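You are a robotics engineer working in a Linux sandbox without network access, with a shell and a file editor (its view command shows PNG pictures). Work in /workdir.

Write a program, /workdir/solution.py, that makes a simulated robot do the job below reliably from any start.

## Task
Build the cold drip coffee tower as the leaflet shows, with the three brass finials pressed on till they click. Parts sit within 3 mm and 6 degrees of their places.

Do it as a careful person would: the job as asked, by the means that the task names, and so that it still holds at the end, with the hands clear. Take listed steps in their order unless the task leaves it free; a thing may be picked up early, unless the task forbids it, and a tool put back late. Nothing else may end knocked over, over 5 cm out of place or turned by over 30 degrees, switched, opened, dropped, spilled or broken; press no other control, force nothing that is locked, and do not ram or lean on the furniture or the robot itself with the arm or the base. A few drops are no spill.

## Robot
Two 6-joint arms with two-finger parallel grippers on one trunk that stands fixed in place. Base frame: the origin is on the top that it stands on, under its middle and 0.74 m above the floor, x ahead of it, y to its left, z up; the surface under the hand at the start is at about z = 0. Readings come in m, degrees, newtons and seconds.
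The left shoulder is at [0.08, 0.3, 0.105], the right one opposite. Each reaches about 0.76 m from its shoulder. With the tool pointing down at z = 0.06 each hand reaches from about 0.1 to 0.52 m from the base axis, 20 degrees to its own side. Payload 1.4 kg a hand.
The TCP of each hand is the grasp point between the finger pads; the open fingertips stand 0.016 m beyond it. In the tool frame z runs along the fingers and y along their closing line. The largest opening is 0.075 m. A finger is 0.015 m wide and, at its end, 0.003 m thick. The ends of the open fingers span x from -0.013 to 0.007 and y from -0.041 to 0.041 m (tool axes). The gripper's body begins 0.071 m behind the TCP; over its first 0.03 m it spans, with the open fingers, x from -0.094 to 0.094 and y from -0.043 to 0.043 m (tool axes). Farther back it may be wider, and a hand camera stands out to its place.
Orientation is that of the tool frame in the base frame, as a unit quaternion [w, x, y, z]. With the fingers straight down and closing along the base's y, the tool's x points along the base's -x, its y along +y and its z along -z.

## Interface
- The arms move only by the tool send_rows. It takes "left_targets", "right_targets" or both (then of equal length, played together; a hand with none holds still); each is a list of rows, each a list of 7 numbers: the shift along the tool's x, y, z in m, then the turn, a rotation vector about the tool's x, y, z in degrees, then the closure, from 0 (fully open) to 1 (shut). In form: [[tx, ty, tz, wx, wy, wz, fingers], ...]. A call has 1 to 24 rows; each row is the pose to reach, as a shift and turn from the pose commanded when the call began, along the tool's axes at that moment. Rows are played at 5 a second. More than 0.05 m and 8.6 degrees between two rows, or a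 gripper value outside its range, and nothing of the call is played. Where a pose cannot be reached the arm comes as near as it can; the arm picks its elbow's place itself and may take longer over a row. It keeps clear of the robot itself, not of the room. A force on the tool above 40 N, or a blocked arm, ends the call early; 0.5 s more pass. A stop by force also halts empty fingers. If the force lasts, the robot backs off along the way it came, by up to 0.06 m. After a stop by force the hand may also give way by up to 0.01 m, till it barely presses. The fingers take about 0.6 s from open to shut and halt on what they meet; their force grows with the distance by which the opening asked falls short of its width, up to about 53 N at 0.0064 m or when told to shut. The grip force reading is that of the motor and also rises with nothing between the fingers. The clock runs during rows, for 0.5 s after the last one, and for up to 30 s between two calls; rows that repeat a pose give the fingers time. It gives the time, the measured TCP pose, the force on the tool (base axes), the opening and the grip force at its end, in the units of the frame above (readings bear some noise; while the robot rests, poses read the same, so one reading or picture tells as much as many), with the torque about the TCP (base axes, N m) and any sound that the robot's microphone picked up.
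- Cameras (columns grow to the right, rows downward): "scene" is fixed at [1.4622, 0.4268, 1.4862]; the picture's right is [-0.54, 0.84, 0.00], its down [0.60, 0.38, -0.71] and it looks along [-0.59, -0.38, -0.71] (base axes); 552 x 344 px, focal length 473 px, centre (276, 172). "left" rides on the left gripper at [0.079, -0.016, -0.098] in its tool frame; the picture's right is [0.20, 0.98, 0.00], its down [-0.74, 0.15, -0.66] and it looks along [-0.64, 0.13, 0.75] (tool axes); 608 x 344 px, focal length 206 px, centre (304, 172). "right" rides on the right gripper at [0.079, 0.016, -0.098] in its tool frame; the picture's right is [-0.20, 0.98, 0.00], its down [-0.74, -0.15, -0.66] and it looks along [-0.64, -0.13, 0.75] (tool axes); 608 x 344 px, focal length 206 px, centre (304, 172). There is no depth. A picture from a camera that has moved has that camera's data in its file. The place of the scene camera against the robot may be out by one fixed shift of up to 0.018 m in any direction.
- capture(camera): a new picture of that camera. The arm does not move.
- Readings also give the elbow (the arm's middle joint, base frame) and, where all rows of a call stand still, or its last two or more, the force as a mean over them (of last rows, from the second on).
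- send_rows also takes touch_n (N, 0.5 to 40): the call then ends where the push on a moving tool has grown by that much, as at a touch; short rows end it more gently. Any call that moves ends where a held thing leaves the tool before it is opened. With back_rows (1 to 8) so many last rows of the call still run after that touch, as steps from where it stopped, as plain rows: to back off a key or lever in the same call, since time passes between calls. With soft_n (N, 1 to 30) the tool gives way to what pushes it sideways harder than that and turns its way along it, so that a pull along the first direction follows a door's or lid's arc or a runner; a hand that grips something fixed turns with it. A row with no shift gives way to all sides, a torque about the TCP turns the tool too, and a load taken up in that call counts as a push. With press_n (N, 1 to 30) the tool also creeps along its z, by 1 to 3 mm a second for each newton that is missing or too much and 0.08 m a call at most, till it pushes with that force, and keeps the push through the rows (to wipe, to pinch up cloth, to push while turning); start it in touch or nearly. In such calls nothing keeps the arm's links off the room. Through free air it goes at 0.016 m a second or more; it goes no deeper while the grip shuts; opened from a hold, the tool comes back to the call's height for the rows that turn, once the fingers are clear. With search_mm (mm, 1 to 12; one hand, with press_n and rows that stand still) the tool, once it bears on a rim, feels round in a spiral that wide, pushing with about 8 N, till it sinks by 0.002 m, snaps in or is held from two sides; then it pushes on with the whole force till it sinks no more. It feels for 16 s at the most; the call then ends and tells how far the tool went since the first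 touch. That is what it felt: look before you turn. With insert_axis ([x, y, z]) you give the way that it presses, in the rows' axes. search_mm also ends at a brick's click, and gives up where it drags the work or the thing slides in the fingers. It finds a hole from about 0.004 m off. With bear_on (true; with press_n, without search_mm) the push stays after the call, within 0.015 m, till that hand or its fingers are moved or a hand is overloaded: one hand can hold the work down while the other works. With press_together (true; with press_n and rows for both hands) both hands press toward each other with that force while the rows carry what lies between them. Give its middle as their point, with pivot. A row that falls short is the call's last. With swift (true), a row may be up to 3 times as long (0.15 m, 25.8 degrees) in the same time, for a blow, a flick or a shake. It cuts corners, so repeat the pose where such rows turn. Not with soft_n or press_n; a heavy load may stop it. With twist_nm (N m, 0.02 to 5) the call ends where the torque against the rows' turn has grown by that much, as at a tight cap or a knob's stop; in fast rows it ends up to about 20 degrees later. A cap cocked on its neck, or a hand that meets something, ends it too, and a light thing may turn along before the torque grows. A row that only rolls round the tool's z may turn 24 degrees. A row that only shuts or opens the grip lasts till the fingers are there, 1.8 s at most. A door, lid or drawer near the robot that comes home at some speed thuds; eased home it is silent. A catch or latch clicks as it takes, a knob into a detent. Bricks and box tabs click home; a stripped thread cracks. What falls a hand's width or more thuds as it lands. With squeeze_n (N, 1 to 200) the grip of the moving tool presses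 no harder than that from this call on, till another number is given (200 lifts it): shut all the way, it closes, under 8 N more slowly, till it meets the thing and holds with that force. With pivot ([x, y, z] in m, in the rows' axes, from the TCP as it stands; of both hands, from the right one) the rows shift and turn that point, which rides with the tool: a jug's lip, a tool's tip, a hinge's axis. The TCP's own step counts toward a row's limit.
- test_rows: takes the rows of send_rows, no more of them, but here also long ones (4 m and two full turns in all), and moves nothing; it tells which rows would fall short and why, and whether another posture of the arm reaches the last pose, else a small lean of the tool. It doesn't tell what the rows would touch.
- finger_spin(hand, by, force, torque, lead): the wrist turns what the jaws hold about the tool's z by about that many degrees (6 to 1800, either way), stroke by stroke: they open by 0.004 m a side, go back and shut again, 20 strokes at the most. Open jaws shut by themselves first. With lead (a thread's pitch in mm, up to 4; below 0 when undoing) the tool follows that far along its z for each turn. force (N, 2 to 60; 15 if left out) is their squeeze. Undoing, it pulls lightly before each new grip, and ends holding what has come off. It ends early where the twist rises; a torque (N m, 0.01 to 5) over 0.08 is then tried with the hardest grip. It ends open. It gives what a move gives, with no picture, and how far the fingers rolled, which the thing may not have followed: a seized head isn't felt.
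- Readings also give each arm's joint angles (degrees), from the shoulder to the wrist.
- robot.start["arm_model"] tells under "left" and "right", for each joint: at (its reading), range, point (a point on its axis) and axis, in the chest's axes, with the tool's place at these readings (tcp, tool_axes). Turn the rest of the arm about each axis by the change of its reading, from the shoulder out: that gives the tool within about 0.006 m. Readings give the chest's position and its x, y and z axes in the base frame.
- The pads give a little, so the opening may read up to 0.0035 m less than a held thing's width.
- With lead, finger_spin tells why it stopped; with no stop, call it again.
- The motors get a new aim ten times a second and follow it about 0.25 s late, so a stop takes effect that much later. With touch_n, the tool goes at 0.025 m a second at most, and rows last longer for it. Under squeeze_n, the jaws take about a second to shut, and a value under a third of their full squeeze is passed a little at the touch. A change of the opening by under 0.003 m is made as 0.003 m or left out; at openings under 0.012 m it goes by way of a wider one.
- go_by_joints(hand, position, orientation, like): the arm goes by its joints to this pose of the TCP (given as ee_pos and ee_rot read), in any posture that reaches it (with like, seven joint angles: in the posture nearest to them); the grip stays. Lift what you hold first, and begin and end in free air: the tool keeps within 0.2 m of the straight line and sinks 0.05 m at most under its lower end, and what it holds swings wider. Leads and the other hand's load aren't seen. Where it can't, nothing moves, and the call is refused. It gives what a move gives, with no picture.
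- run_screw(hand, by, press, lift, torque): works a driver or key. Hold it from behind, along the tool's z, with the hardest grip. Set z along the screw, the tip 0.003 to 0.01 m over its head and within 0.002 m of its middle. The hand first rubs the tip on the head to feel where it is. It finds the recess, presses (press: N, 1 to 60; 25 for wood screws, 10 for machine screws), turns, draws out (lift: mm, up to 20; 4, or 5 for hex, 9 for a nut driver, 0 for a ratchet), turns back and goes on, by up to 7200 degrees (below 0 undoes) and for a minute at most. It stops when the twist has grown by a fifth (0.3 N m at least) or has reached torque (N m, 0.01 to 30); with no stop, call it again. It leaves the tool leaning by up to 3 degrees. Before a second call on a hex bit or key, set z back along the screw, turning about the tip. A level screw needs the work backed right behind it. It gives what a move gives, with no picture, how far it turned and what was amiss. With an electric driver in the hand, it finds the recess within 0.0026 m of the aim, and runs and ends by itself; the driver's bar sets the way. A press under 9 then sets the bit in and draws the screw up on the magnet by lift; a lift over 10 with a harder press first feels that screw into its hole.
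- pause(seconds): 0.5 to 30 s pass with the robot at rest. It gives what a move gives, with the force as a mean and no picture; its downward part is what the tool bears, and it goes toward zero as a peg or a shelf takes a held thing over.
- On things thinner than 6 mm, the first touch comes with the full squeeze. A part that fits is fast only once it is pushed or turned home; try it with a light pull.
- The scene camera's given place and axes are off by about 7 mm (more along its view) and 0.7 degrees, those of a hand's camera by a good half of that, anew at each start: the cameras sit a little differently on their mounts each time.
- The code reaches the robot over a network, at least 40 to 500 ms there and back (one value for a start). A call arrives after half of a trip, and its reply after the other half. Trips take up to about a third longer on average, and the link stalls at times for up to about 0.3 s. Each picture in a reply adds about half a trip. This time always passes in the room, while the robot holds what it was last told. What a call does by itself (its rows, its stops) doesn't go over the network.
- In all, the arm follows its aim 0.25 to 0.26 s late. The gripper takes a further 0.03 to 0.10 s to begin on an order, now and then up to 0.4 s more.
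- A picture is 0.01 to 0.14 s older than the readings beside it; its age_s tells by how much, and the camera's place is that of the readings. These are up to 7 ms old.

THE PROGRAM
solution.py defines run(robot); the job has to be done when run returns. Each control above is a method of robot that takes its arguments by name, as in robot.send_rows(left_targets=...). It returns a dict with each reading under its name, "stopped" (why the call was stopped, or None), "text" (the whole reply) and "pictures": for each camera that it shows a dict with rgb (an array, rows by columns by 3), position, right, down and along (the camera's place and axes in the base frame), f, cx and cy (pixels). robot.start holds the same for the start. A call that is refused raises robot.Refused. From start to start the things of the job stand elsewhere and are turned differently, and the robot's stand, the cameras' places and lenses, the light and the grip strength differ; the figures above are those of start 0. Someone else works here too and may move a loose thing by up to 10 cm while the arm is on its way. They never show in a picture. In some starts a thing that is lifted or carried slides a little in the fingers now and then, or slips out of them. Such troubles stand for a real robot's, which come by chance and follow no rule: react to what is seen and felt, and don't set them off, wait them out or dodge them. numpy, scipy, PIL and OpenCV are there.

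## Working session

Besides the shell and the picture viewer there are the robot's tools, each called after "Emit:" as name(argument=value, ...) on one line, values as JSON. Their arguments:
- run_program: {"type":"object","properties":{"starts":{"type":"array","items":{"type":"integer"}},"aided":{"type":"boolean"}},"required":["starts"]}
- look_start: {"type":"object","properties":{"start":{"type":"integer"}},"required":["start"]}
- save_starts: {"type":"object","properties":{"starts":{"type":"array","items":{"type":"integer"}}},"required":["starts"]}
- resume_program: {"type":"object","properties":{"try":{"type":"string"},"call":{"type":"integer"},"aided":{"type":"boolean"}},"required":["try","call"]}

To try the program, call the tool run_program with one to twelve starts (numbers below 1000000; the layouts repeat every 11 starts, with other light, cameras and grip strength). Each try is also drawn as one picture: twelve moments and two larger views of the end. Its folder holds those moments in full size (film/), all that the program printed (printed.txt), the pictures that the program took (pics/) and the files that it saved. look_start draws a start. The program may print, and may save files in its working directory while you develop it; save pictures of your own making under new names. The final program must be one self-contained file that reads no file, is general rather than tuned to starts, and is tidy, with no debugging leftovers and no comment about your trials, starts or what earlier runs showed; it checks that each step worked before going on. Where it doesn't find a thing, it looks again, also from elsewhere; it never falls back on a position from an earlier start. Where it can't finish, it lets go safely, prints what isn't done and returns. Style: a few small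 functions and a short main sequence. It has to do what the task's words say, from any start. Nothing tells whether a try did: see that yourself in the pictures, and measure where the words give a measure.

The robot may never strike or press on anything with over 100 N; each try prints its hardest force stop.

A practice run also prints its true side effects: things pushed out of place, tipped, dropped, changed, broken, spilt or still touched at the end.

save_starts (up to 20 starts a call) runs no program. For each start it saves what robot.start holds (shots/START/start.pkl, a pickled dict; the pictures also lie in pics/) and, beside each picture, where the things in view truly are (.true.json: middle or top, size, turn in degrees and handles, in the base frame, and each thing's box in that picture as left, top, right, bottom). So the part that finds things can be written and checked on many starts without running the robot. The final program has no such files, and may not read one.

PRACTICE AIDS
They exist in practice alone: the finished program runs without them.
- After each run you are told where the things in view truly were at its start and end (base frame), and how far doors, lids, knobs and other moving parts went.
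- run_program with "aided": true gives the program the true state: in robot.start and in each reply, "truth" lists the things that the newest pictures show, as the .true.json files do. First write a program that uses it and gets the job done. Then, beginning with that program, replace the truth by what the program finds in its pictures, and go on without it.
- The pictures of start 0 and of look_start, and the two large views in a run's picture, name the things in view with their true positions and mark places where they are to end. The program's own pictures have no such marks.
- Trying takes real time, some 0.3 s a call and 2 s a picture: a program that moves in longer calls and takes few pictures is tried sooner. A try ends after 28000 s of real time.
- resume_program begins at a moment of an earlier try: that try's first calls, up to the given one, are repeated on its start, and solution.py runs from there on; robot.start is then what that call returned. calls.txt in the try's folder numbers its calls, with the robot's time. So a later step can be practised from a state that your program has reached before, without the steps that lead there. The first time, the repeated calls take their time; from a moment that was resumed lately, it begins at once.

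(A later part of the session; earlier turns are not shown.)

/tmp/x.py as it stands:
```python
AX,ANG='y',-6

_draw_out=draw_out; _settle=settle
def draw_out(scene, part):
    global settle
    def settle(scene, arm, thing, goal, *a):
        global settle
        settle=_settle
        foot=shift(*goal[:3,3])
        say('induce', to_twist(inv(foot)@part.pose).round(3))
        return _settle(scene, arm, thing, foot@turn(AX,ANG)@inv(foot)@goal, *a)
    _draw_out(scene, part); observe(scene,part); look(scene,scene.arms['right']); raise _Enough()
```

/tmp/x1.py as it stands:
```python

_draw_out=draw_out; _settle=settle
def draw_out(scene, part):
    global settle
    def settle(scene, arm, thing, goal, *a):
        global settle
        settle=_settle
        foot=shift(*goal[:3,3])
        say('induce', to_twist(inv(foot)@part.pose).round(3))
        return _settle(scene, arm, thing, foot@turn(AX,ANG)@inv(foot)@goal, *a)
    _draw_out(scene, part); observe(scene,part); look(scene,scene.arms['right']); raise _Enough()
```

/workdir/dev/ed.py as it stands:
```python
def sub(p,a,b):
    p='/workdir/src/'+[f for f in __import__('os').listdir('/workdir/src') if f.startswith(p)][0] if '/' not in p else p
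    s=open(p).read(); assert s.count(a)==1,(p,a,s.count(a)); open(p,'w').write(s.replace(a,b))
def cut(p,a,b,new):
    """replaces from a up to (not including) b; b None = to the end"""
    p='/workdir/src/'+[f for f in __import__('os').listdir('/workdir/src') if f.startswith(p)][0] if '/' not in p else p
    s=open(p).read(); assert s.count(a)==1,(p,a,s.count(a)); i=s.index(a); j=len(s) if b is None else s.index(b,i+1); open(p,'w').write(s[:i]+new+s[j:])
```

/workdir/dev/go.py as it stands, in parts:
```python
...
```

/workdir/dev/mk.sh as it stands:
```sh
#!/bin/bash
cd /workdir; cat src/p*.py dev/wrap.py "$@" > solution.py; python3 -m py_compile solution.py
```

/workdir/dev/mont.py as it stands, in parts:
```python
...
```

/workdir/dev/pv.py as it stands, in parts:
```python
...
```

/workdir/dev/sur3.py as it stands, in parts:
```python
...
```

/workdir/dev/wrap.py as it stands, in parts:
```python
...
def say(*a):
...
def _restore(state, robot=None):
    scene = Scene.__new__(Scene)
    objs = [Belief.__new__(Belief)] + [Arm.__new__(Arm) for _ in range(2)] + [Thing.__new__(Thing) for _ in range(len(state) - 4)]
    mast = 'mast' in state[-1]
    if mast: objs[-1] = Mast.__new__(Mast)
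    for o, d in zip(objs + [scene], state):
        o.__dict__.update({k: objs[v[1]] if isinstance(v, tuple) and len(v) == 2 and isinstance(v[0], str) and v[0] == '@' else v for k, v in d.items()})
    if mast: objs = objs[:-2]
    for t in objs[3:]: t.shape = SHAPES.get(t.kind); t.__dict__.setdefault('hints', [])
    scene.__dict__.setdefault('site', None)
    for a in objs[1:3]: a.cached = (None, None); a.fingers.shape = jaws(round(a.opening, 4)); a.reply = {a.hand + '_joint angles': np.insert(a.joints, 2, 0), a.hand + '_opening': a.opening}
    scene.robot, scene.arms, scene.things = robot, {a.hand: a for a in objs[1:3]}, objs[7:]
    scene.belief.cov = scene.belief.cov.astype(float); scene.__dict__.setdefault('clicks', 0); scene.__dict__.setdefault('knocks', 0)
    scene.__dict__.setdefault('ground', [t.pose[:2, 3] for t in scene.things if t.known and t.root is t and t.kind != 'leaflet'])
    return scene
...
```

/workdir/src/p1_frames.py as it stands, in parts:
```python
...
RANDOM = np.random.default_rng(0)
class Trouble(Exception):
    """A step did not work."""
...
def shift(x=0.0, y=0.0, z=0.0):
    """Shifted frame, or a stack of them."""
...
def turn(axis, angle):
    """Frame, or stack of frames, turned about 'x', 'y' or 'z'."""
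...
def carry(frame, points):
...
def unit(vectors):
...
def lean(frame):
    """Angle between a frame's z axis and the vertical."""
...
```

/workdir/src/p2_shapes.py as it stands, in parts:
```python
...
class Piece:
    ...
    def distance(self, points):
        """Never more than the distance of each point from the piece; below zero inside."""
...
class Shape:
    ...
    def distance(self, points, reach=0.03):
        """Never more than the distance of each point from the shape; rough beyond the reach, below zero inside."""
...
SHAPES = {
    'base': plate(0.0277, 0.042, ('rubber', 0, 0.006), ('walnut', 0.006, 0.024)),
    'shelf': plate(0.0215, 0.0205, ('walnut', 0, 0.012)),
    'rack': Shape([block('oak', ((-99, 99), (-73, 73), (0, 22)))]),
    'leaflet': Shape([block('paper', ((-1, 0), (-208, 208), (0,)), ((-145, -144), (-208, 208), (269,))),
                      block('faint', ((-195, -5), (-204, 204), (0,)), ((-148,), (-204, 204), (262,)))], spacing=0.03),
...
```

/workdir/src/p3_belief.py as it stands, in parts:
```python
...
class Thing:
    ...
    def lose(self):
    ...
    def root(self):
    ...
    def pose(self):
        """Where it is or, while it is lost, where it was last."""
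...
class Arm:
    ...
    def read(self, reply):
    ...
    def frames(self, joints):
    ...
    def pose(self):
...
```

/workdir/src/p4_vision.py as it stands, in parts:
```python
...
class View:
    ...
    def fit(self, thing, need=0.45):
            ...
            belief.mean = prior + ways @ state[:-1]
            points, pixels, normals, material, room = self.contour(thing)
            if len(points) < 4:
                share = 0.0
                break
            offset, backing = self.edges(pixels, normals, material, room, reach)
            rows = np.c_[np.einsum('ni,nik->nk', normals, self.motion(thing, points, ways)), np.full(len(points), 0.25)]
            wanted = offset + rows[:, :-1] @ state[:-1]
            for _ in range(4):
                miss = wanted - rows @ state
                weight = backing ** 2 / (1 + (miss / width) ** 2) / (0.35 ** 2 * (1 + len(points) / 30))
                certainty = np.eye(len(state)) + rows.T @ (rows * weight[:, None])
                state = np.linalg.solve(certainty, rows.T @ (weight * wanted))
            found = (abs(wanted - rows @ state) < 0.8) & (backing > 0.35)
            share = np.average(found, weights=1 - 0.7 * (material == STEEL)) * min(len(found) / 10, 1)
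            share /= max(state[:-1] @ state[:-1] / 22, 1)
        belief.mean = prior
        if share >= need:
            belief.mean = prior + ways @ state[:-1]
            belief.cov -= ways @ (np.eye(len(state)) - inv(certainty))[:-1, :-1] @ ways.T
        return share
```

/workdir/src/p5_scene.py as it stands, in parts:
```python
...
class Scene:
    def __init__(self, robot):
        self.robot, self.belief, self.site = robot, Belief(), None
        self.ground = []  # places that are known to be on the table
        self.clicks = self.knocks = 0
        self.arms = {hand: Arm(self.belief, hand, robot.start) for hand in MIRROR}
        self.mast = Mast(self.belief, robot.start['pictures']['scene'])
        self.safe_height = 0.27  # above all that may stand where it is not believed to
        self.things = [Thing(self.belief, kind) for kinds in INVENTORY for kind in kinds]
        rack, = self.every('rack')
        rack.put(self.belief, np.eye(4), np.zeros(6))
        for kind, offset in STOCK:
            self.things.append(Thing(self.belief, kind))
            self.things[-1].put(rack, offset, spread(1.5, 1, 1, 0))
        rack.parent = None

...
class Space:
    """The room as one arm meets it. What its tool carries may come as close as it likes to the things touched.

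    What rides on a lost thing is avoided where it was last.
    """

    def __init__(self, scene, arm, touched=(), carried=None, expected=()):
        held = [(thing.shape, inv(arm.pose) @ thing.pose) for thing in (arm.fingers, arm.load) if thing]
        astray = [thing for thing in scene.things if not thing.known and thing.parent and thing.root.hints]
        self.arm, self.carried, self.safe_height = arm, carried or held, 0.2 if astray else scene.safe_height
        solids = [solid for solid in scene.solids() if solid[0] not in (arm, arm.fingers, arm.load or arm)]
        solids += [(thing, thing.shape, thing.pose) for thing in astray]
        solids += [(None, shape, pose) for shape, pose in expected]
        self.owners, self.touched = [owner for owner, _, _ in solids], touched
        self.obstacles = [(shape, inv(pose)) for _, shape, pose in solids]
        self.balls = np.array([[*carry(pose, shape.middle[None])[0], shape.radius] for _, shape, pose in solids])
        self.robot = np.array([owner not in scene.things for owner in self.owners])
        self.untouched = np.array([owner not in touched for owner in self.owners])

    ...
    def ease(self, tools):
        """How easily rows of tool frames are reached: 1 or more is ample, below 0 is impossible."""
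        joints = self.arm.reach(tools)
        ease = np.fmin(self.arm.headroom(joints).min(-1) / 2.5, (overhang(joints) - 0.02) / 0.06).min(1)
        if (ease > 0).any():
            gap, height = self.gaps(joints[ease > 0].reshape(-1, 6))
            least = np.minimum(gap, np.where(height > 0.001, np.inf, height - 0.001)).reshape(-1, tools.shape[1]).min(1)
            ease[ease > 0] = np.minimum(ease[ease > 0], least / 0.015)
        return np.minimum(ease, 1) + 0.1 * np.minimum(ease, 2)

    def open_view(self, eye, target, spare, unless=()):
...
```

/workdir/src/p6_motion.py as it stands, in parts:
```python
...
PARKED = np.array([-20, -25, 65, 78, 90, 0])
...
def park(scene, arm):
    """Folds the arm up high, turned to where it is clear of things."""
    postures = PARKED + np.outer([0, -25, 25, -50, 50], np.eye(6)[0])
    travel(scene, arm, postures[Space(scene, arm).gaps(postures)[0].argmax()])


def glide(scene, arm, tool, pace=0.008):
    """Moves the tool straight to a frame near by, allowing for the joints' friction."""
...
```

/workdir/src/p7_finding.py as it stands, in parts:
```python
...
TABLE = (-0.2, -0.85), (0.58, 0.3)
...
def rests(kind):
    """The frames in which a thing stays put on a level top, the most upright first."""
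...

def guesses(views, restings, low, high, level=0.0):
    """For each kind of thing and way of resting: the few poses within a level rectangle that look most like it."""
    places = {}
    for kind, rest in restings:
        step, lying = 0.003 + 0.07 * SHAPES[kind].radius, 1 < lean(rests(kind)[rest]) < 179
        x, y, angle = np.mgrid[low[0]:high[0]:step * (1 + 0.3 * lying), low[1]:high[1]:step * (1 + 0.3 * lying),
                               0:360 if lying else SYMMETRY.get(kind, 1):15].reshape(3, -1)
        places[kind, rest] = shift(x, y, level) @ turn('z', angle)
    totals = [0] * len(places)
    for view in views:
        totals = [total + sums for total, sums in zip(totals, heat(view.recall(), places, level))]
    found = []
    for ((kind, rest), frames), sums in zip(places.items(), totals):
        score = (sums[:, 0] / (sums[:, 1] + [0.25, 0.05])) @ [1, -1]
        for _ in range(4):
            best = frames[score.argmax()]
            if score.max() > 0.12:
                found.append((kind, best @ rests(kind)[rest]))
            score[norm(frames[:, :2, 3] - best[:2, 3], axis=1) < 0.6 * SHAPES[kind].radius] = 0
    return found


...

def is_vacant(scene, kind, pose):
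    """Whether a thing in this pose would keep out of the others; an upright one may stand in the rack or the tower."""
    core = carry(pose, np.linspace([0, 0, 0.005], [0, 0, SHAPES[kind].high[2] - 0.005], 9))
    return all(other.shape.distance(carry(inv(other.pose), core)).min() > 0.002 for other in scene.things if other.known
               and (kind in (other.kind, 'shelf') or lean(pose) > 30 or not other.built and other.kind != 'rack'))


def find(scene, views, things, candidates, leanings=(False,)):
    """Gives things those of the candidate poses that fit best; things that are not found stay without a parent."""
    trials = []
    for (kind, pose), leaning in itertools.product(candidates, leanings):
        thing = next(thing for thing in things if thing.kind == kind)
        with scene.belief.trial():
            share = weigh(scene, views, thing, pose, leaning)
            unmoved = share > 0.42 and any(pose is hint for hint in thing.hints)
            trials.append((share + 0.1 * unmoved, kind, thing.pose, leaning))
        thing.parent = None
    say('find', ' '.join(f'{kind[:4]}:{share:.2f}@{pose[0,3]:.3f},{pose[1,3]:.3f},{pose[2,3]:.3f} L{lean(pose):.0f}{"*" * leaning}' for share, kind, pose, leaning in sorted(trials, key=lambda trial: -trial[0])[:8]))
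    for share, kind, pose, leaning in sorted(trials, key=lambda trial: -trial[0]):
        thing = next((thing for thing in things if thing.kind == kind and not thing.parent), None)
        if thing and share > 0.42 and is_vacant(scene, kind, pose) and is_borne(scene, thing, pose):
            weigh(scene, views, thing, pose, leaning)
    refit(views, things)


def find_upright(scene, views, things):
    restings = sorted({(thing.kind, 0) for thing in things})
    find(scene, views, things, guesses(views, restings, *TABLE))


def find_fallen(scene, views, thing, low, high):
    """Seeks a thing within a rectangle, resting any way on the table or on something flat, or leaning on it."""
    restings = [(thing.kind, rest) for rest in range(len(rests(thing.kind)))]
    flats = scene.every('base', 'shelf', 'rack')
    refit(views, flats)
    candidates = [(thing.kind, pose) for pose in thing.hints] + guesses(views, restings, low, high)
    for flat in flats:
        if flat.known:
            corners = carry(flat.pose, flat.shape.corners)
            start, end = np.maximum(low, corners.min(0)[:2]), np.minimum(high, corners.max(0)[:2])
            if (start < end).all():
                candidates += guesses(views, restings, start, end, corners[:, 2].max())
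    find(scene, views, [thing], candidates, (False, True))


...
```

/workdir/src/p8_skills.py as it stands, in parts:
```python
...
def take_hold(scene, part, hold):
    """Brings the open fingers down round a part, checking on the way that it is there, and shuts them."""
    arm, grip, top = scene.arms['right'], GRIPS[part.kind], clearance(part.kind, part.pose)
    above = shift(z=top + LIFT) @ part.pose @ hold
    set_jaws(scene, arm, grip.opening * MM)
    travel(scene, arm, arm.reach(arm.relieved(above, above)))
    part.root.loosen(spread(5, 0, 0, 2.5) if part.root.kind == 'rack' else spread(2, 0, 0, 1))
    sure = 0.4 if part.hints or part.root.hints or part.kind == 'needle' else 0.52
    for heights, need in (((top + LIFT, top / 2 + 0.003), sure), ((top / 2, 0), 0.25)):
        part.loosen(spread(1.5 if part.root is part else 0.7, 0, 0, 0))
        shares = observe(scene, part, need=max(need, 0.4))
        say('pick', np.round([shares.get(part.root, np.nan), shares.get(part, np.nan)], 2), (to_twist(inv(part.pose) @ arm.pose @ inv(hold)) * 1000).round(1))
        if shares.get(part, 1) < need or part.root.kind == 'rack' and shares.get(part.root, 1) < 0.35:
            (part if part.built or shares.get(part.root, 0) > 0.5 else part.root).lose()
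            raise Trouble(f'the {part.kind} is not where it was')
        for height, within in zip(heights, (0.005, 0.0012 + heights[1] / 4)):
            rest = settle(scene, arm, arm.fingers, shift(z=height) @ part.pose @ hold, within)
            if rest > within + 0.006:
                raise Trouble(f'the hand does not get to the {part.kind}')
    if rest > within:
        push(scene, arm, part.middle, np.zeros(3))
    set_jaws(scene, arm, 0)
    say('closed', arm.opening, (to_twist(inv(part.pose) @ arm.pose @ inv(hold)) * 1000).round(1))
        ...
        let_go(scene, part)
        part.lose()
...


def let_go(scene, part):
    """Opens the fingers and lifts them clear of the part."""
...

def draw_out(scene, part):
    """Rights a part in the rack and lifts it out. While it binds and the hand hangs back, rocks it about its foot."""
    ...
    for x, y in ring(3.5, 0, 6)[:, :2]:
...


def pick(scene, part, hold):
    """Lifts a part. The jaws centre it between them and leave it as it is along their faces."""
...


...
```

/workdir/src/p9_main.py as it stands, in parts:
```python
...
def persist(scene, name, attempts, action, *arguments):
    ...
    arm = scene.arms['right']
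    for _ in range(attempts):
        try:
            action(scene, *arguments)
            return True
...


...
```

Emit:
resume_program(try="031_start50", call=685)

```text
start 50: the program ran to its end; ended at 1212 s after 15 calls; force stops 0; side effects: tower needle is still touched; picture: runs/033_start50/film.png
truly, at the start (base frame, m): tower base middle [0.305, -0.274, 0.012], turned 92.0 degrees; drip dish middle [0.394, -0.122, 0.008], turned 94.0 degrees; small carafe middle [0.291, -0.117, 0.044], turned 73.0 degrees; white funnel middle [0.199, -0.107, 0.012], turned 81.0 degrees; pale post middle [0.268, -0.6, 0.091], turned 92.0 degrees; dark post middle [0.27, -0.65, 0.091], turned 92.0 degrees; pale post middle [0.218, -0.602, 0.091], turned 92.0 degrees; dark post middle [0.22, -0.652, 0.091], turned 92.0 degrees; pale post middle [0.168, -0.604, 0.091], turned 92.0 degrees; dark post middle [0.17, -0.654, 0.091], turned 92.0 degrees; tower shelf middle [0.396, -0.493, 0.006], turned 93.0 degrees; tower shelf middle [0.184, -0.465, 0.006], turned 90.0 degrees; coffee cylinder middle [0.416, -0.024, 0.048], turned 101.0 degrees; steel filter middle [0.333, 0.008, 0.031], turned 97.0 degrees; red spreader middle [0.155, 0.013, 0.01], turned 110.0 degrees; water globe middle [0.395, 0.108, 0.049], turned 114.0 degrees
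truly, at the end (base frame, m): tower base middle [0.305, -0.274, 0.012], turned 92.0 degrees; drip dish middle [0.323, -0.274, 0.027], turned 66.0 degrees; small carafe middle [0.321, -0.272, 0.066], turned 32.0 degrees; pale post middle [0.358, -0.331, 0.093], turned 93.0 degrees; dark post middle [0.254, -0.276, 0.23], turned 154.0 degrees; pale post middle [0.254, -0.276, 0.093], turned 152.0 degrees; dark post middle [0.353, -0.213, 0.23], turned 154.0 degrees; pale post middle [0.353, -0.213, 0.093], turned 137.0 degrees; dark post middle [0.358, -0.33, 0.23], turned 123.0 degrees; tower shelf middle [0.305, -0.274, 0.282], turned 92.0 degrees; tower shelf middle [0.331, -0.287, 0.155], turned -148.0 degrees; coffee cylinder middle [0.322, -0.273, 0.189], turned 58.0 degrees; steel filter middle [0.322, -0.272, 0.196], turned 54.0 degrees; red spreader middle [0.322, -0.273, 0.239], turned -55.0 degrees; water globe middle [0.323, -0.274, 0.321], turned 63.0 degrees; globe lid middle [0.322, -0.274, 0.372], turned 30.0 degrees
enough
cpu 2 real 13
```

```bash
cd /workdir; cut -c1-200 runs/033_start50/say.txt | tail -n +5; (echo "AX,ANG='y',-6"; cat /tmp/x1.py) > /tmp/x.py; EXTRA=/tmp/x.py python3 dev/go.py 20 031_start50 19
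```

```text
[694 1206s 9r] closed 0.0189 [ 0.8  0.1 -1.5 -1.5 -6.7  1. ]
[694 1206s 9r] induce [ 0.     0.     0.    -0.041  0.032 -2.827]
[697 1211s 12r] rise 32.9 5.7 [0.2, 1.4, -3.9]
resume 031_start50 call 685
```

Emit:
resume_program(try="031_start50", call=685)

```text
start 50: the program ran to its end; ended at 1261 s after 40 calls; force stops 0; side effects: tower needle is still touched; picture: runs/034_start50/film.png
truly, at the start (base frame, m): tower base middle [0.305, -0.274, 0.012], turned 92.0 degrees; drip dish middle [0.394, -0.122, 0.008], turned 94.0 degrees; small carafe middle [0.291, -0.117, 0.044], turned 73.0 degrees; white funnel middle [0.199, -0.107, 0.012], turned 81.0 degrees; pale post middle [0.268, -0.6, 0.091], turned 92.0 degrees; dark post middle [0.27, -0.65, 0.091], turned 92.0 degrees; pale post middle [0.218, -0.602, 0.091], turned 92.0 degrees; dark post middle [0.22, -0.652, 0.091], turned 92.0 degrees; pale post middle [0.168, -0.604, 0.091], turned 92.0 degrees; dark post middle [0.17, -0.654, 0.091], turned 92.0 degrees; tower shelf middle [0.396, -0.493, 0.006], turned 93.0 degrees; tower shelf middle [0.184, -0.465, 0.006], turned 90.0 degrees; coffee cylinder middle [0.416, -0.024, 0.048], turned 101.0 degrees; steel filter middle [0.333, 0.008, 0.031], turned 97.0 degrees; red spreader middle [0.155, 0.013, 0.01], turned 110.0 degrees; water globe middle [0.395, 0.108, 0.049], turned 114.0 degrees
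truly, at the end (base frame, m): tower base middle [0.305, -0.274, 0.012], turned 92.0 degrees; drip dish middle [0.323, -0.274, 0.027], turned 66.0 degrees; small carafe middle [0.321, -0.272, 0.066], turned 32.0 degrees; pale post middle [0.358, -0.331, 0.093], turned 93.0 degrees; dark post middle [0.254, -0.276, 0.23], turned 154.0 degrees; pale post middle [0.254, -0.276, 0.093], turned 152.0 degrees; dark post middle [0.353, -0.213, 0.23], turned 154.0 degrees; pale post middle [0.353, -0.213, 0.093], turned 137.0 degrees; dark post middle [0.358, -0.33, 0.23], turned 123.0 degrees; tower shelf middle [0.305, -0.274, 0.282], turned 92.0 degrees; tower shelf middle [0.331, -0.287, 0.155], turned -148.0 degrees; coffee cylinder middle [0.322, -0.273, 0.189], turned 58.0 degrees; steel filter middle [0.322, -0.272, 0.196], turned 54.0 degrees; red spreader middle [0.322, -0.273, 0.239], turned -55.0 degrees; water globe middle [0.323, -0.274, 0.321], turned 63.0 degrees; globe lid middle [0.322, -0.274, 0.372], turned 30.0 degrees
needle: the part has slipped out of the fingers
enough
cpu 8 real 36
```

```bash
cd /workdir; cut -c1-200 runs/034_start50/say.txt | tail -n +5
```

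```text
[694 1206s 7r] closed 0.0186 [-0.3  0.1 -0.5 -0.9 -2.5  3.4]
[694 1206s 7r] induce [ 0.     0.     0.    -0.035  0.033 -2.827]
[697 1211s 10r] STOPPED stopped in row 9 (right hand): the held thing left the tool; the commanded pose is now the measured one
[697 1211s 10r] TROUBLE needle the part has slipped out of the fingers 
[709 1233s 23r] find need:0.84@0.123,-0.662,0.004 L2 need:0.65@0.112,-0.672,0.004 L11* need:0.58@0.107,-0.665,0.015 L10* need:0.47@0.107,-0.579,0.024 L86 need:0.37@0.107,-0.581,0.015 L83* need:0.34@0.
[710 1239s 25r] choose needle [80.      1.1852  0.6371] [ 0.1207 -0.6627  0.0037] 2
[714 1247s 28r] pick [0.54 0.54] [  1.9   1.7  36.8  -1.2 -27.5   9.1]
[716 1249s 29r] pick [0.82 0.82] [  2.7   1.3  14.5  -3.7 -34.    8. ]
[718 1252s 30r] closed 0.0189 [-2.2  0.4 -0.3  3.7 12.4  1. ]
[718 1252s 30r] induce [ 0.     0.     0.    -0.019  0.032 -3.093]
[721 1257s 33r] rise 5.0 7.8 [0.2, -0.7, -5.6]
[722 1259s 34r] rise 25.6 1.9 [0.1, 0.9, -1.8]
```

```bash
cd /workdir; grep -n "TROUBLE\|STOPPED\|heard: thud" runs/030_start47/say.txt runs/030_start52/say.txt | cut -c1-170; awk -F'[][ ]' '$2>=440 && $2<=640' runs/030_start47/say.txt | cut -c1-250 | grep -v "near\|down" | head -40
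```

```text
grep: runs/030_start47/say.txt: No such file or directory
grep: runs/030_start52/say.txt: No such file or directory
awk: fatal: cannot open file `runs/030_start47/say.txt' for reading: No such file or directory
```

```bash
cd /workdir; ls runs | tail -30; cat runs/030_start47/printed.txt runs/030_start52/printed.txt; python3 dev/pv.py 030_start47 546 612 4
```

```text
027_start29
027_start31
028_start27
028_start31
028_start34
028_start35
028_start36
028_start37
028_start39
028_start41
029_start37
029_start38
029_start40
029_start42
029_start43
029_start44
029_start45
029_start46
030_start47
030_start48
030_start49
030_start50
030_start51
030_start52
031_start47
031_start50
031_start52
032_start50
033_start50
034_start50
lower shelf: the shelf is not where it was
upper shelf: the shelf is not where it was
upper shelf: there is no way to hold the shelf
upper shelf: there is no way to hold the shelf
upper shelf: there is no way to hold the shelf
The tower is built.
upper shelf: the shelf has slid in the fingers
upper shelf: the shelf needs another hold
upper shelf: the part has slipped out of the fingers
globe: the part has slipped out of the fingers
globe: the globe is not where it was
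globe: the globe is not where it was
globe: the globe is not where it was
globe: the globe is not where it was
The tower is built.
```

View /workdir/v/a.png

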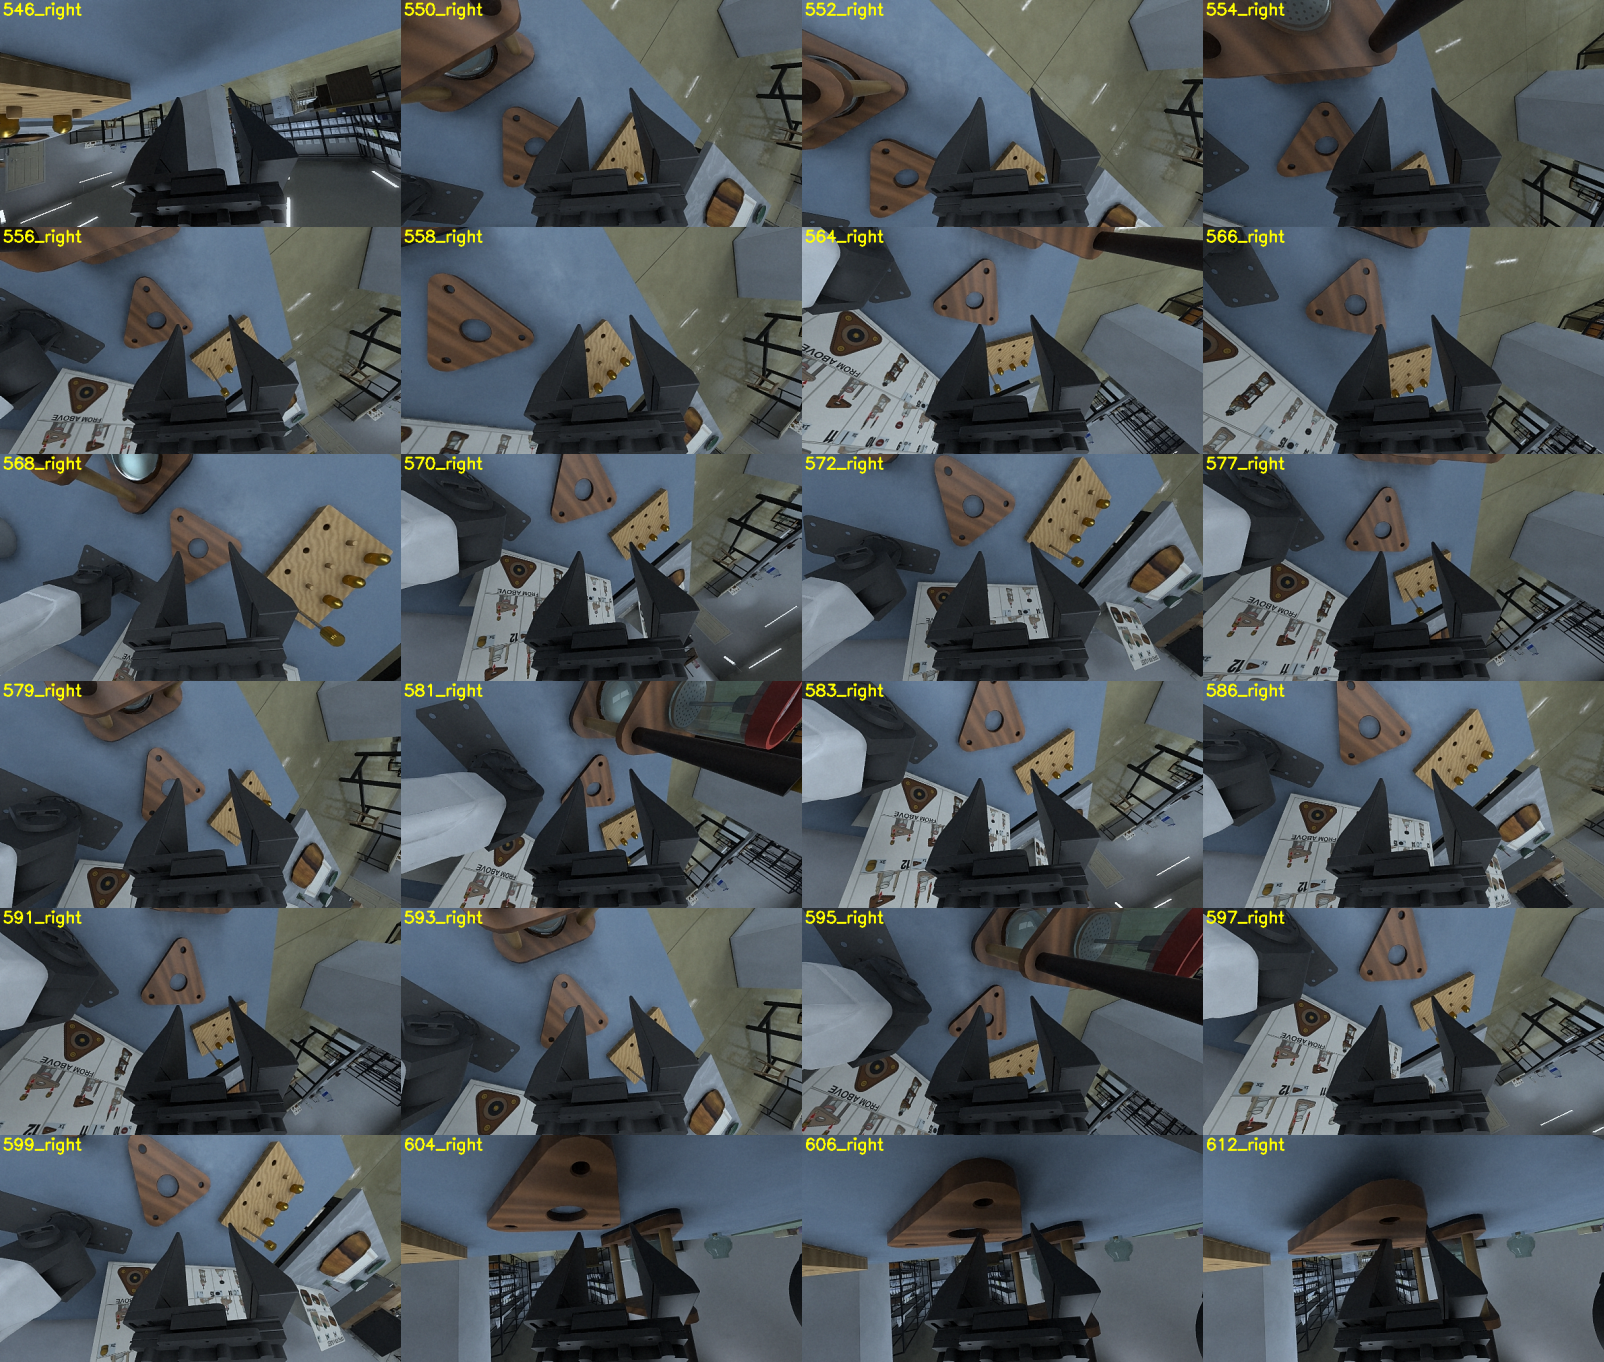

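```bash
cd /workdir; cat dev/dry.py; ls /tmp/fnd; ls runs/029_start40/snap | grep step | head -30
```

```text
"""dry run of the planning with a perfect robot: [FALL=1] python3 dev/dry.py layouts..."""
exec(open('/workdir/dev/lib.py').read())
def send(scene,arm,commands,**o):
    arm.command=np.array(commands[-1]); assert np.isfinite(arm.command).all()
    w=GRIPS[CUR[0]].width*MM if arm.hand=='right' else 0
    arm.read({arm.hand+'_joint angles':np.insert(arm.command,2,0),arm.hand+'_opening':max(w,(1-arm.closure)*0.075),'right_ft_force':0})
    scene.clicks+=1
    return {'text':'click','right_ft_force':0,'stopped':None}
def observe(scene,thing,hands=('right',),need=0,part=None): return {t:1 for t in scene.things}
def relocate(scene,thing): thing.put(scene.belief,thing.hints[0],spread(1,0,0,1))
CUR=['base']; LOG=[]
def say(*a):
    if a[0]=='choose': LOG.append('t%d %.2f/%.2f'%tuple(a[2]))
    if a[0]=='pressing': LOG.append('P t%d F%.0f e%.2f'%tuple(a[1]))
    if a[0]=='drag': LOG.append(f'drag {a[1]:.2f} {norm(a[3][:3])*1000:.0f}mm')
    if a[0]=='TROUBLE': LOG.append(f'!{a[2]}')
    if a[0]=='free place': LOG.append(f'free {a[1]} {a[2]:.2f}')
    if a[0]=='dragged': CUR[0]='drip dish'
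_drag=drag
def drag(*a): CUR[0]='base'; _drag(*a)
class R: Refused=KeyError
def test(s):
    global print,RANDOM
    sc=restored(pickle.load(open(f'/tmp/fnd/{s}.pkl','rb')),R); out=[]; print=lambda *a:None; RANDOM=np.random.default_rng(s+int(os.environ.get('SEED',0)))
    for a in sc.arms.values(): a.command=a.joints; a.closure=0.84*(a.hand=='left'); a.way=np.zeros(6)
    t0=time.time()
    for step in STEPS:
        CUR[0]=step.kind; LOG.clear(); t1=time.time(); tag=''
        if os.environ.get('FALL') and step.kind in ('carafe','pale post','coffee cylinder','dark post','finial','globe','needle') and step.name[-1] not in '2':
            p=[t for t in sc.every(step.kind) if not t.built][0]; rest=min(rests(p.kind),key=lambda r:abs(lean(r)-90))
            while True:
                P=shift(*RANDOM.uniform((0.1,-0.7),(0.5,0.1)))@turn('z',RANDOM.uniform(0,360))@rest
                if sc.gap(p,P)>0.005: break
            p.put(sc.belief,P,spread(1,0,0,1)); p.hints=[P]; tag=f'FALLEN {p.middle[:2].round(2)}'
        ok=persist(sc,step.name,4,build,step)
        if ok and step.kind=='finial': persist(sc,step.name,1,press_home,[t for t in sc.things if t.built==step.name][0])
        if tag or not os.environ.get('FALL') or not ok: out.append(f'{step.name:16s} {time.time()-t1:3.0f}s {tag} '+' '.join(dict.fromkeys(LOG))+('' if ok else ' FAIL'))
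        if not ok:
            if not tag: break
            seat=seat_for(sc,step); p.put(seat.holder,seat.pose,spread(1,1,1,1)); p.built=step.name; sc.arms['right'].load=None
    return f'== {s} {time.time()-t0:.0f}s\n'+('\n' if os.environ.get('FALL') else ' | ').join(' '.join(o.split()) for o in out)
if __name__=='__main__':
    import multiprocessing as mp
    with mp.Pool(2) as p:
        for r in p.imap(test,[int(a) for a in sys.argv[1:]]): print(r,flush=True)
0.pkl
1.pkl
2.pkl
3.pkl
4.pkl
5.pkl
6.pkl
7.pkl
8.pkl
step00_23.pkl
step01_79.pkl
step02_107.pkl
step03_142.pkl
```

```bash
cd /workdir; export OMP_NUM_THREADS=1 OPENBLAS_NUM_THREADS=1; cat > /tmp/e.py <<'EOF'
exec(open('/workdir/dev/ed.py').read())
cut('p8','def draw_out(','def pick(','''def draw_out(scene, needle):
    """Rights the needle in its narrow hole and lifts it. While it binds and holds the hand back, rocks it."""
    arm, (x, y, z) = scene.arms['right'], needle.pose[:3, 3]
    upright = turn('z', np.degrees(np.arctan2(needle.pose[1, 0], needle.pose[0, 0])))
    settle(scene, arm, needle, shift(x, y, z) @ upright, 0.001)
    glide(scene, arm, shift(z=0.035) @ arm.pose, 0.004)
    for heading in range(0, 420, 60):
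        say('rise', round(1000 * (needle.pose[2, 3] - z), 1), round(lean(needle.pose), 1), arm.reply['right_ft_force'])
        if needle.pose[2, 3] > z + 0.02:
            return
        rocked = shift(x, y, needle.pose[2, 3]) @ turn('z', heading) @ turn('x', 3.5) @ turn('z', -heading) @ upright
        glide(scene, arm, rocked @ inv(needle.pose) @ arm.pose, 0.003)
    settle(scene, arm, needle, shift(x, y, z) @ upright, 0.002)
    let_go(scene, needle)
    needle.lose()
    raise Trouble('the needle does not come out of its hole')


''')
cut('p7','def is_vacant(','def find(','')
sub('p7','''def guesses(views, restings, low, high, level=0.0):
    """For each kind of thing and way of resting: the few poses within a level rectangle that look most like it."""
''','''def is_vacant(scene, kind, poses):
    """For a stack of like poses, whether a thing would keep out of the others, but for their outer millimetres.

    An upright one may stand in the rack or in the tower.
    """
    shape, vacant = SHAPES[kind], np.ones(len(poses), bool)
    dots = shape.dots[::len(shape.dots) // 30 + 1]
    inward = unit(dots[:, :2]) * np.minimum(norm(dots[:, :2], axis=1, keepdims=True), 0.009)
    core = carry(poses, np.c_[dots[:, :2] - inward, np.clip(dots[:, 2], 0.005, shape.high[2] - 0.005)])
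    for other in scene.things:
        encloses = (other.built or other.kind == 'rack') and kind not in (other.kind, 'shelf') and lean(poses[0]) < 30
        if other.known and not encloses:
            vacant &= other.shape.distance(carry(inv(other.pose), core), 0.003).min(1) > 0.002
    return vacant


def guesses(scene, views, restings, low, high, level=0.0):
    """For each kind of thing and way of resting: the few free poses within a level rectangle that look most like it."""
''')
sub('p7','''    totals = [0] * len(places)
''','''    totals = [np.zeros((len(frames), 2, 2)) for frames in places.values()]
''')
sub('p7','''        for _ in range(4):
            best = frames[score.argmax()]
            if score.max() > 0.12:
                found.append((kind, best @ rests(kind)[rest]))
            score[norm(frames[:, :2, 3] - best[:2, 3], axis=1) < 0.6 * SHAPES[kind].radius] = 0
''','''        order = np.argsort(-score)[:min(3000, sum(score > 0.12))]
        poses = frames[order] @ rests(kind)[rest]
        left = is_vacant(scene, kind, poses) if len(poses) else np.zeros(0, bool)
        for _ in range(4):
            if left.any():
                best = left.argmax()
                found.append((kind, poses[best]))
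                left &= norm((frames[order] - frames[order[best]])[:, :2, 3], axis=1) > 0.6 * SHAPES[kind].radius
''')
sub('p7',"is_vacant(scene, kind, pose) and is_borne","is_vacant(scene, kind, pose[None])[0] and is_borne")
sub('p7',"guesses(views, restings, *TABLE)","guesses(scene, views, restings, *TABLE)")
sub('p7',"guesses(views, restings, low, high)\n","guesses(scene, views, restings, low, high)\n")
sub('p7',"guesses(views, restings, start, end","guesses(scene, views, restings, start, end")
EOF
python3 /tmp/e.py; sed -n 60,125p src/p7*; time python3 dev/sur3.py 031_start52 4
```

```text
    covered = cv2.dilate(covered.reshape(grid.shape[:2]).astype(np.uint8), np.ones((2, 2))) > 0
    maps, not_table = np.zeros((len(MATERIALS), *view.size[::-1])), 1 - likeness(view.colour, FAINT) ** 2
    for material in {material for resting in places for material in sketch(*resting)[1]}:
        maps[material] = likeness(view.colour, material) * not_table
    maps[GLASS] = np.clip(tint(view.colour) / 0.07, 0, 1)
    for resting, frames in places.items():
        points, materials, inside = sketch(*resting)
        sums, near = np.zeros((len(frames), 2, 2)), view.within(*view.project(frames[:, :3, 3]), border=-40)
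        shares = np.c_[inside / inside.sum(), ~inside / (~inside).sum()]
        for some in np.array_split(np.flatnonzero(near), 1 + near.sum() // 1000):
            pixels, depth = view.project(carry(frames[some], points))
            column, row = np.moveaxis(np.clip(pixels, 0, view.size - 1).astype(int), -1, 0)
            seen = view.within(pixels, depth) & ~covered[row // 8, column // 8]
            weight = seen / (1 + (depth / view.arm.RANGE) ** 4)
            sums[some] = np.stack([(maps[materials, row, column] * weight) @ shares, weight @ shares], axis=1)
        yield sums


def is_vacant(scene, kind, poses):
    """For a stack of like poses, whether a thing would keep out of the others, but for their outer millimetres.

    An upright one may stand in the rack or in the tower.
    """
    shape, vacant = SHAPES[kind], np.ones(len(poses), bool)
    dots = shape.dots[::len(shape.dots) // 30 + 1]
    inward = unit(dots[:, :2]) * np.minimum(norm(dots[:, :2], axis=1, keepdims=True), 0.009)
    core = carry(poses, np.c_[dots[:, :2] - inward, np.clip(dots[:, 2], 0.005, shape.high[2] - 0.005)])
    for other in scene.things:
        encloses = (other.built or other.kind == 'rack') and kind not in (other.kind, 'shelf') and lean(poses[0]) < 30
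        if other.known and not encloses:
            vacant &= other.shape.distance(carry(inv(other.pose), core), 0.003).min(1) > 0.002
    return vacant


def guesses(scene, views, restings, low, high, level=0.0):
    """For each kind of thing and way of resting: the few free poses within a level rectangle that look most like it."""
    places = {}
    for kind, rest in restings:
        step, lying = 0.003 + 0.07 * SHAPES[kind].radius, 1 < lean(rests(kind)[rest]) < 179
        x, y, angle = np.mgrid[low[0]:high[0]:step * (1 + 0.3 * lying), low[1]:high[1]:step * (1 + 0.3 * lying),
                               0:360 if lying else SYMMETRY.get(kind, 1):15].reshape(3, -1)
        places[kind, rest] = shift(x, y, level) @ turn('z', angle)
    totals = [np.zeros((len(frames), 2, 2)) for frames in places.values()]
    for view in views:
        totals = [total + sums for total, sums in zip(totals, heat(view.recall(), places, level))]
    found = []
    for ((kind, rest), frames), sums in zip(places.items(), totals):
        score = (sums[:, 0] / (sums[:, 1] + [0.25, 0.05])) @ [1, -1]
        order = np.argsort(-score)[:min(3000, sum(score > 0.12))]
        poses = frames[order] @ rests(kind)[rest]
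        left = is_vacant(scene, kind, poses) if len(poses) else np.zeros(0, bool)
        for _ in range(4):
            if left.any():
                best = left.argmax()
                found.append((kind, poses[best]))
                left &= norm((frames[order] - frames[order[best]])[:, :2, 3], axis=1) > 0.6 * SHAPES[kind].radius
    return found


def weigh(scene, views, thing, pose, leaning):
    """Puts a thing near a pose and fits it to all views; returns the share of its outline that they bear out."""
    rough = thing.kind in SYMMETRY or lean(pose) > 20
    thing.put(scene.belief, pose, spread(5 + 4 * rough, 6 * leaning, 7 * leaning, 6 * rough),
              shift(*carry(pose, thing.shape.middle[None])[0]))
    lengths = np.array([len(view.recall().contour(thing)[0]) for view in views])
    best = np.argsort(-lengths)[:4]
n 81/40 glob 69/46 lid 87/66 shel 92/48 spre 80/12 rack 84   | 0.31@0.160,0.076 0.84@0.315,0.008 0.23@0.097,-0.079 0.29@0.106,-0.158 0.84@0.316,0.008
n 81/40 glob 69/47 lid 89/34 shel 93/49 spre 76/15 rack 85   | 0.31@0.160,0.076 0.82@0.315,0.008 0.27@0.059,-0.405 0.24@0.106,-0.083 0.84@0.316,0.008
nn 81/40 glob 70/46 lid 87/66 shel 93/49 spre 74/0 rack 85   | 0.26@0.160,0.076 0.84@0.317,0.008 0.23@0.106,-0.083 0.25@0.106,-0.158 0.82@0.317,0.008
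nn 81/40 glob 70/49 lid 89/66 shel 93/49 spre 76/0 rack 84   | 0.32@0.160,0.079 0.85@0.317,0.010 0.24@0.094,-0.083 0.32@0.059,-0.405 0.82@0.317,0.009
real	0m52.613s
user	1m42.429s
sys	0m1.078s
```

```bash
cd /workdir; export OMP_NUM_THREADS=1 OPENBLAS_NUM_THREADS=1; cat > /tmp/e.py <<'EOF'
exec(open('/workdir/dev/ed.py').read())
sub('p7','''        encloses = (other.built or other.kind == 'rack') and kind not in (other.kind, 'shelf') and lean(poses[0]) < 30
        if other.known and not encloses:
            vacant &= other.shape.distance(carry(inv(other.pose), core), 0.003).min(1) > 0.002
''','''        if other.known:
            encloses = bool(other.built or other.kind == 'rack') and kind not in (other.kind, 'shelf')
            outside = other.shape.distance(carry(inv(other.pose), core), 0.003).min(1) > 0.002
            vacant &= outside | encloses & (poses[:, 2, 2] > 0.87)
''')
sub('p7','For a stack of like poses,','For a stack of poses,')
sub('p7',"left = is_vacant(scene, kind, poses) if len(poses) else np.zeros(0, bool)","left = is_vacant(scene, kind, poses)")
EOF
python3 /tmp/e.py; time python3 dev/sur2.py 028 029; head -12 dev/refind.py; head -5 dev/refind2.py
```

```text
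028_start27   26s base 75/33 cara 77/51 coff 65/54 drip 83/29 filt 91/30 funn 80/50 glob 81/42 lid 90/44 shel 95/48 spre 86/22 rack 90  
028_start31   23s base 74/38 cara 77/51 coff 72/49 drip 81/28 filt 88/29 funn 72/53 glob 78/36 lid 83/46 shel 94/50 spre 79/0 rack 86  
028_start34   26s base 76/40 cara 72/52 coff 75/47 drip 88/18 filt 89/30 funn 78/56 glob 76/49 lid 91/32 shel 94/43 spre 90/0 rack 78  
028_start35   24s base 70/39 cara 79/53 coff 65/54 drip 82/20 filt 83/29 funn 78/53 glob 75/50 lid 87/71 shel 93/33 spre 87/0 rack 79  
028_start36   24s base 67/40 cara 78/37 coff 76/56 drip 85/22 filt 91/25 funn 82/68 glob 53/44 lid 85/33 shel 94/53 spre 79/9 rack 84  
028_start37   28s base 77/35 cara 77/52 coff 71/55 drip 84/21 filt 87/31 funn 76/58 glob 74/49 lid 89/31 shel 93/57 spre 90/0 rack 82  
028_start39   22s base 74/37 cara 75/49 coff 79/50 drip 84/16 filt 87/32 funn 76/52 glob 78/42 lid 0/81 shel 95/35 spre 81/13 rack 89  
028_start41   25s base 75/37 cara 72/47 coff 70/56 drip 85/23 filt 86/25 funn 83/54 glob 73/41 lid 0/90 shel 93/48 spre 81/0 rack 83  
029_start37   26s base 76/39 cara 75/49 coff 69/54 drip 82/20 filt 80/26 funn 72/62 glob 73/41 lid 90/18 shel 95/51 spre 89/14 rack 85  
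029_start38   23s base 80/42 cara 79/51 coff 64/53 drip 84/22 filt 87/35 funn 78/49 glob 82/41 lid 87/50 shel 94/47 spre 80/19 rack 88  
029_start40   22s base 74/39 cara 86/55 coff 74/47 drip 82/15 filt 82/29 funn 78/50 glob 80/46 lid 85/37 shel 96/49 spre 85/17 rack 85  
029_start42   24s base 78/38 cara 76/52 coff 69/50 drip 89/32 filt 89/33 funn 77/42 glob 80/38 lid 0/89 shel 95/46 spre 84/9 rack 82  
029_start43   31s base 71/32 cara 77/48 coff 68/49 drip 81/22 filt 85/23 funn 67/55 glob 63/44 lid 90/45 shel 94/51 spre 88/0 rack 85  
029_start44   22s base 73/33 cara 77/54 coff 73/49 drip 86/23 filt 87/28 funn 81/53 glob 79/48 lid 91/51 shel 93/23 spre 86/11 rack 88  
029_start45   28s base 76/34 cara 81/53 coff 79/52 drip 85/26 filt 87/33 funn 78/45 glob 77/43 lid 89/31 shel 94/50 spre 81/0 rack 86  
029_start46   27s base 75/35 cara 74/56 coff 69/54 drip 82/27 filt 85/36 funn 84/56 glob 73/43 lid 90/20 shel 94/37 spre 88/0 rack 80  
"""python3 dev/refind.py run call... : replays the search that ends at each call"""
exec(open('/workdir/dev/lib.py').read())
def say(*a): print(*a)
def replay(run,call,draw=False):
    L,files=load(run); caps=[call]
    t=open(run+'/say.txt').read(); import re
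    first=max(int(c) for c,tag in re.findall(r'\[(\d+) \d+s \d+r\] (\S+)',t) if int(c)<call)
    caps=[i for i in files if first<i<=call]
    sc=_restore(pickle.load(open(glob.glob(f'{run}/snap/{call:03d}_*.pkl')[0],'rb'))); views=[]
    for i in caps:
        j=max(k for k in range(i) if 'right_joint angles' in L[k][2])
        for a in sc.arms.values(): a.read(L[j][2])
"""python3 dev/refind2.py run call x y z: weighs one upright pose, view by view"""
exec(open('/workdir/dev/lib.py').read())
import re
def say(*a): print(*a)
def setup(run,call):
real	3m24.821s
user	6m37.378s
sys	0m5.380s
```

```bash
cd /workdir; cat > /tmp/e.py <<'EOF'
exec(open('/workdir/dev/ed.py').read())
sub('p5',"self.clicks = self.knocks = 0","self.clicks = self.knocks = self.failures = 0")
sub('p5',"""    What rides on a lost thing is avoided where it was last.
""","""    What rides on a lost thing is avoided where it was last. After repeated failures the ease is scattered,
    so that another way gets its turn.
""")
sub('p5',"""        self.owners, self.touched = [owner for owner, _, _ in solids], touched
""","""        self.owners, self.touched, self.scatter = [solid[0] for solid in solids], touched, 0.4 * (scene.failures > 1)
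""")
sub('p5',"""        return np.minimum(ease, 1) + 0.1 * np.minimum(ease, 2)
""","""        return (np.minimum(ease, 1) + 0.1 * np.minimum(ease, 2)) * RANDOM.uniform(1 - self.scatter, 1, len(ease))
""")
sub('p8',"""    sure = 0.4 if part.hints or part.root.hints or part.kind == 'needle' else 0.52
""","""    sure = 0.3 if scene.failures > 3 else 0.4 if part.hints or part.root.hints or part.kind == 'needle' else 0.52
""")
sub('p9',"""    for _ in range(attempts):
        try:
""","""    for attempt in range(attempts):
        scene.failures = attempt
        try:
""")
sub('p6',"""    postures = PARKED + np.outer([0, -25, 25, -50, 50], np.eye(6)[0])
""","""    postures = PARKED + np.outer(np.array([0, -25, 25, -50, 50]) - 40 * (arm.hand == 'right'), np.eye(6)[0])
""")
EOF
python3 /tmp/e.py; sed -i "s/scene.__dict__.setdefault('site', None)/scene.__dict__.setdefault('site', None); scene.__dict__.setdefault('failures', 0)/" dev/wrap.py
cat runs/030_start50/printed.txt; grep -n -i "stop" runs/030_start50/calls.txt | head; ls runs/030_start50
```

```text
lower shelf: stopped in row 1 (right hand): the force on the tool passed its limit at 40 N (the readings are from after the stop); the commanded pose is now the measured one
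finial 3: the finial is not where it was
The tower is built.
calls.txt
film
film.png
pics
printed.txt
solution.py
```

```bash
cd /workdir; sed -n 1,3p runs/030_start50/calls.txt | cut -c1-200; python3 - <<'EOF'
import re
L=open('/workdir/runs/030_start50/calls.txt').read().split('\n')
print(len(L))
for l in L[255:300]: print(l[:150])
EOF
```

```text
1 4.7 s send_rows
2 4.9 s capture
3 10.9 s send_rows
819
256 458.5 s send_rows
257 458.8 s capture
258 459.2 s capture
259 461.9 s send_rows
260 462.1 s capture
261 462.6 s capture
262 464.6 s send_rows
263 466.4 s send_rows
264 466.7 s capture
265 467.1 s capture
266 472.6 s send_rows
267 474.1 s send_rows
268 477.4 s send_rows
269 477.7 s capture
270 479.5 s send_rows
271 479.7 s capture
272 481.4 s send_rows
273 482.9 s send_rows
274 484.9 s send_rows
275 485.2 s capture
276 489.3 s send_rows
277 495.1 s send_rows
278 496.0 s send_rows
279 496.3 s capture
280 496.7 s capture
281 499.3 s send_rows
282 500.3 s send_rows
283 501.3 s send_rows
284 501.6 s capture
285 502.0 s capture
286 503.6 s send_rows
287 504.5 s send_rows
288 505.6 s send_rows
289 505.9 s capture
290 506.3 s capture
291 509.9 s send_rows
292 510.1 s capture
293 510.5 s capture
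294 512.6 s send_rows
295 515.0 s send_rows
296 515.2 s capture
297 515.6 s capture
298 521.8 s send_rows
299 522.7 s send_rows
300 524.4 s send_rows
```

```bash
cd /workdir; sed -n 205,256p runs/030_start50/calls.txt | awk '{printf "%s:%s:%s ", $1,$2,substr($4,1,1)}'; echo; python3 dev/pv.py 030_start50 222 250 4
```

```text
205:382.5:s 206:383.4:s 207:384.4:s 208:384.7:c 209:385.1:c 210:387.1:s 211:388.1:s 212:388.4:c 213:388.8:c 214:392.1:s 215:392.3:c 216:392.7:c 217:394.8:s 218:398.5:s 219:398.8:c 220:399.2:c 221:405.4:s 222:406.4:s 223:408.0:s 224:413.5:s 225:413.8:c 226:415.5:s 227:415.7:c 228:417.2:s 229:418.2:s 230:419.2:s 231:420.6:s 232:422.8:s 233:423.8:s 234:425.2:s 235:426.2:s 236:426.5:c 237:428.2:s 238:428.5:c 239:430.0:s 240:431.0:s 241:431.9:s 242:433.1:s 243:434.5:s 244:436.3:s 245:436.5:c 246:442.7:s 247:443.6:s 248:449.0:s 249:449.3:c 250:449.7:c 251:452.8:s 252:453.8:s 253:454.8:s 254:455.0:c 255:455.4:c 256:458.5:s 
```

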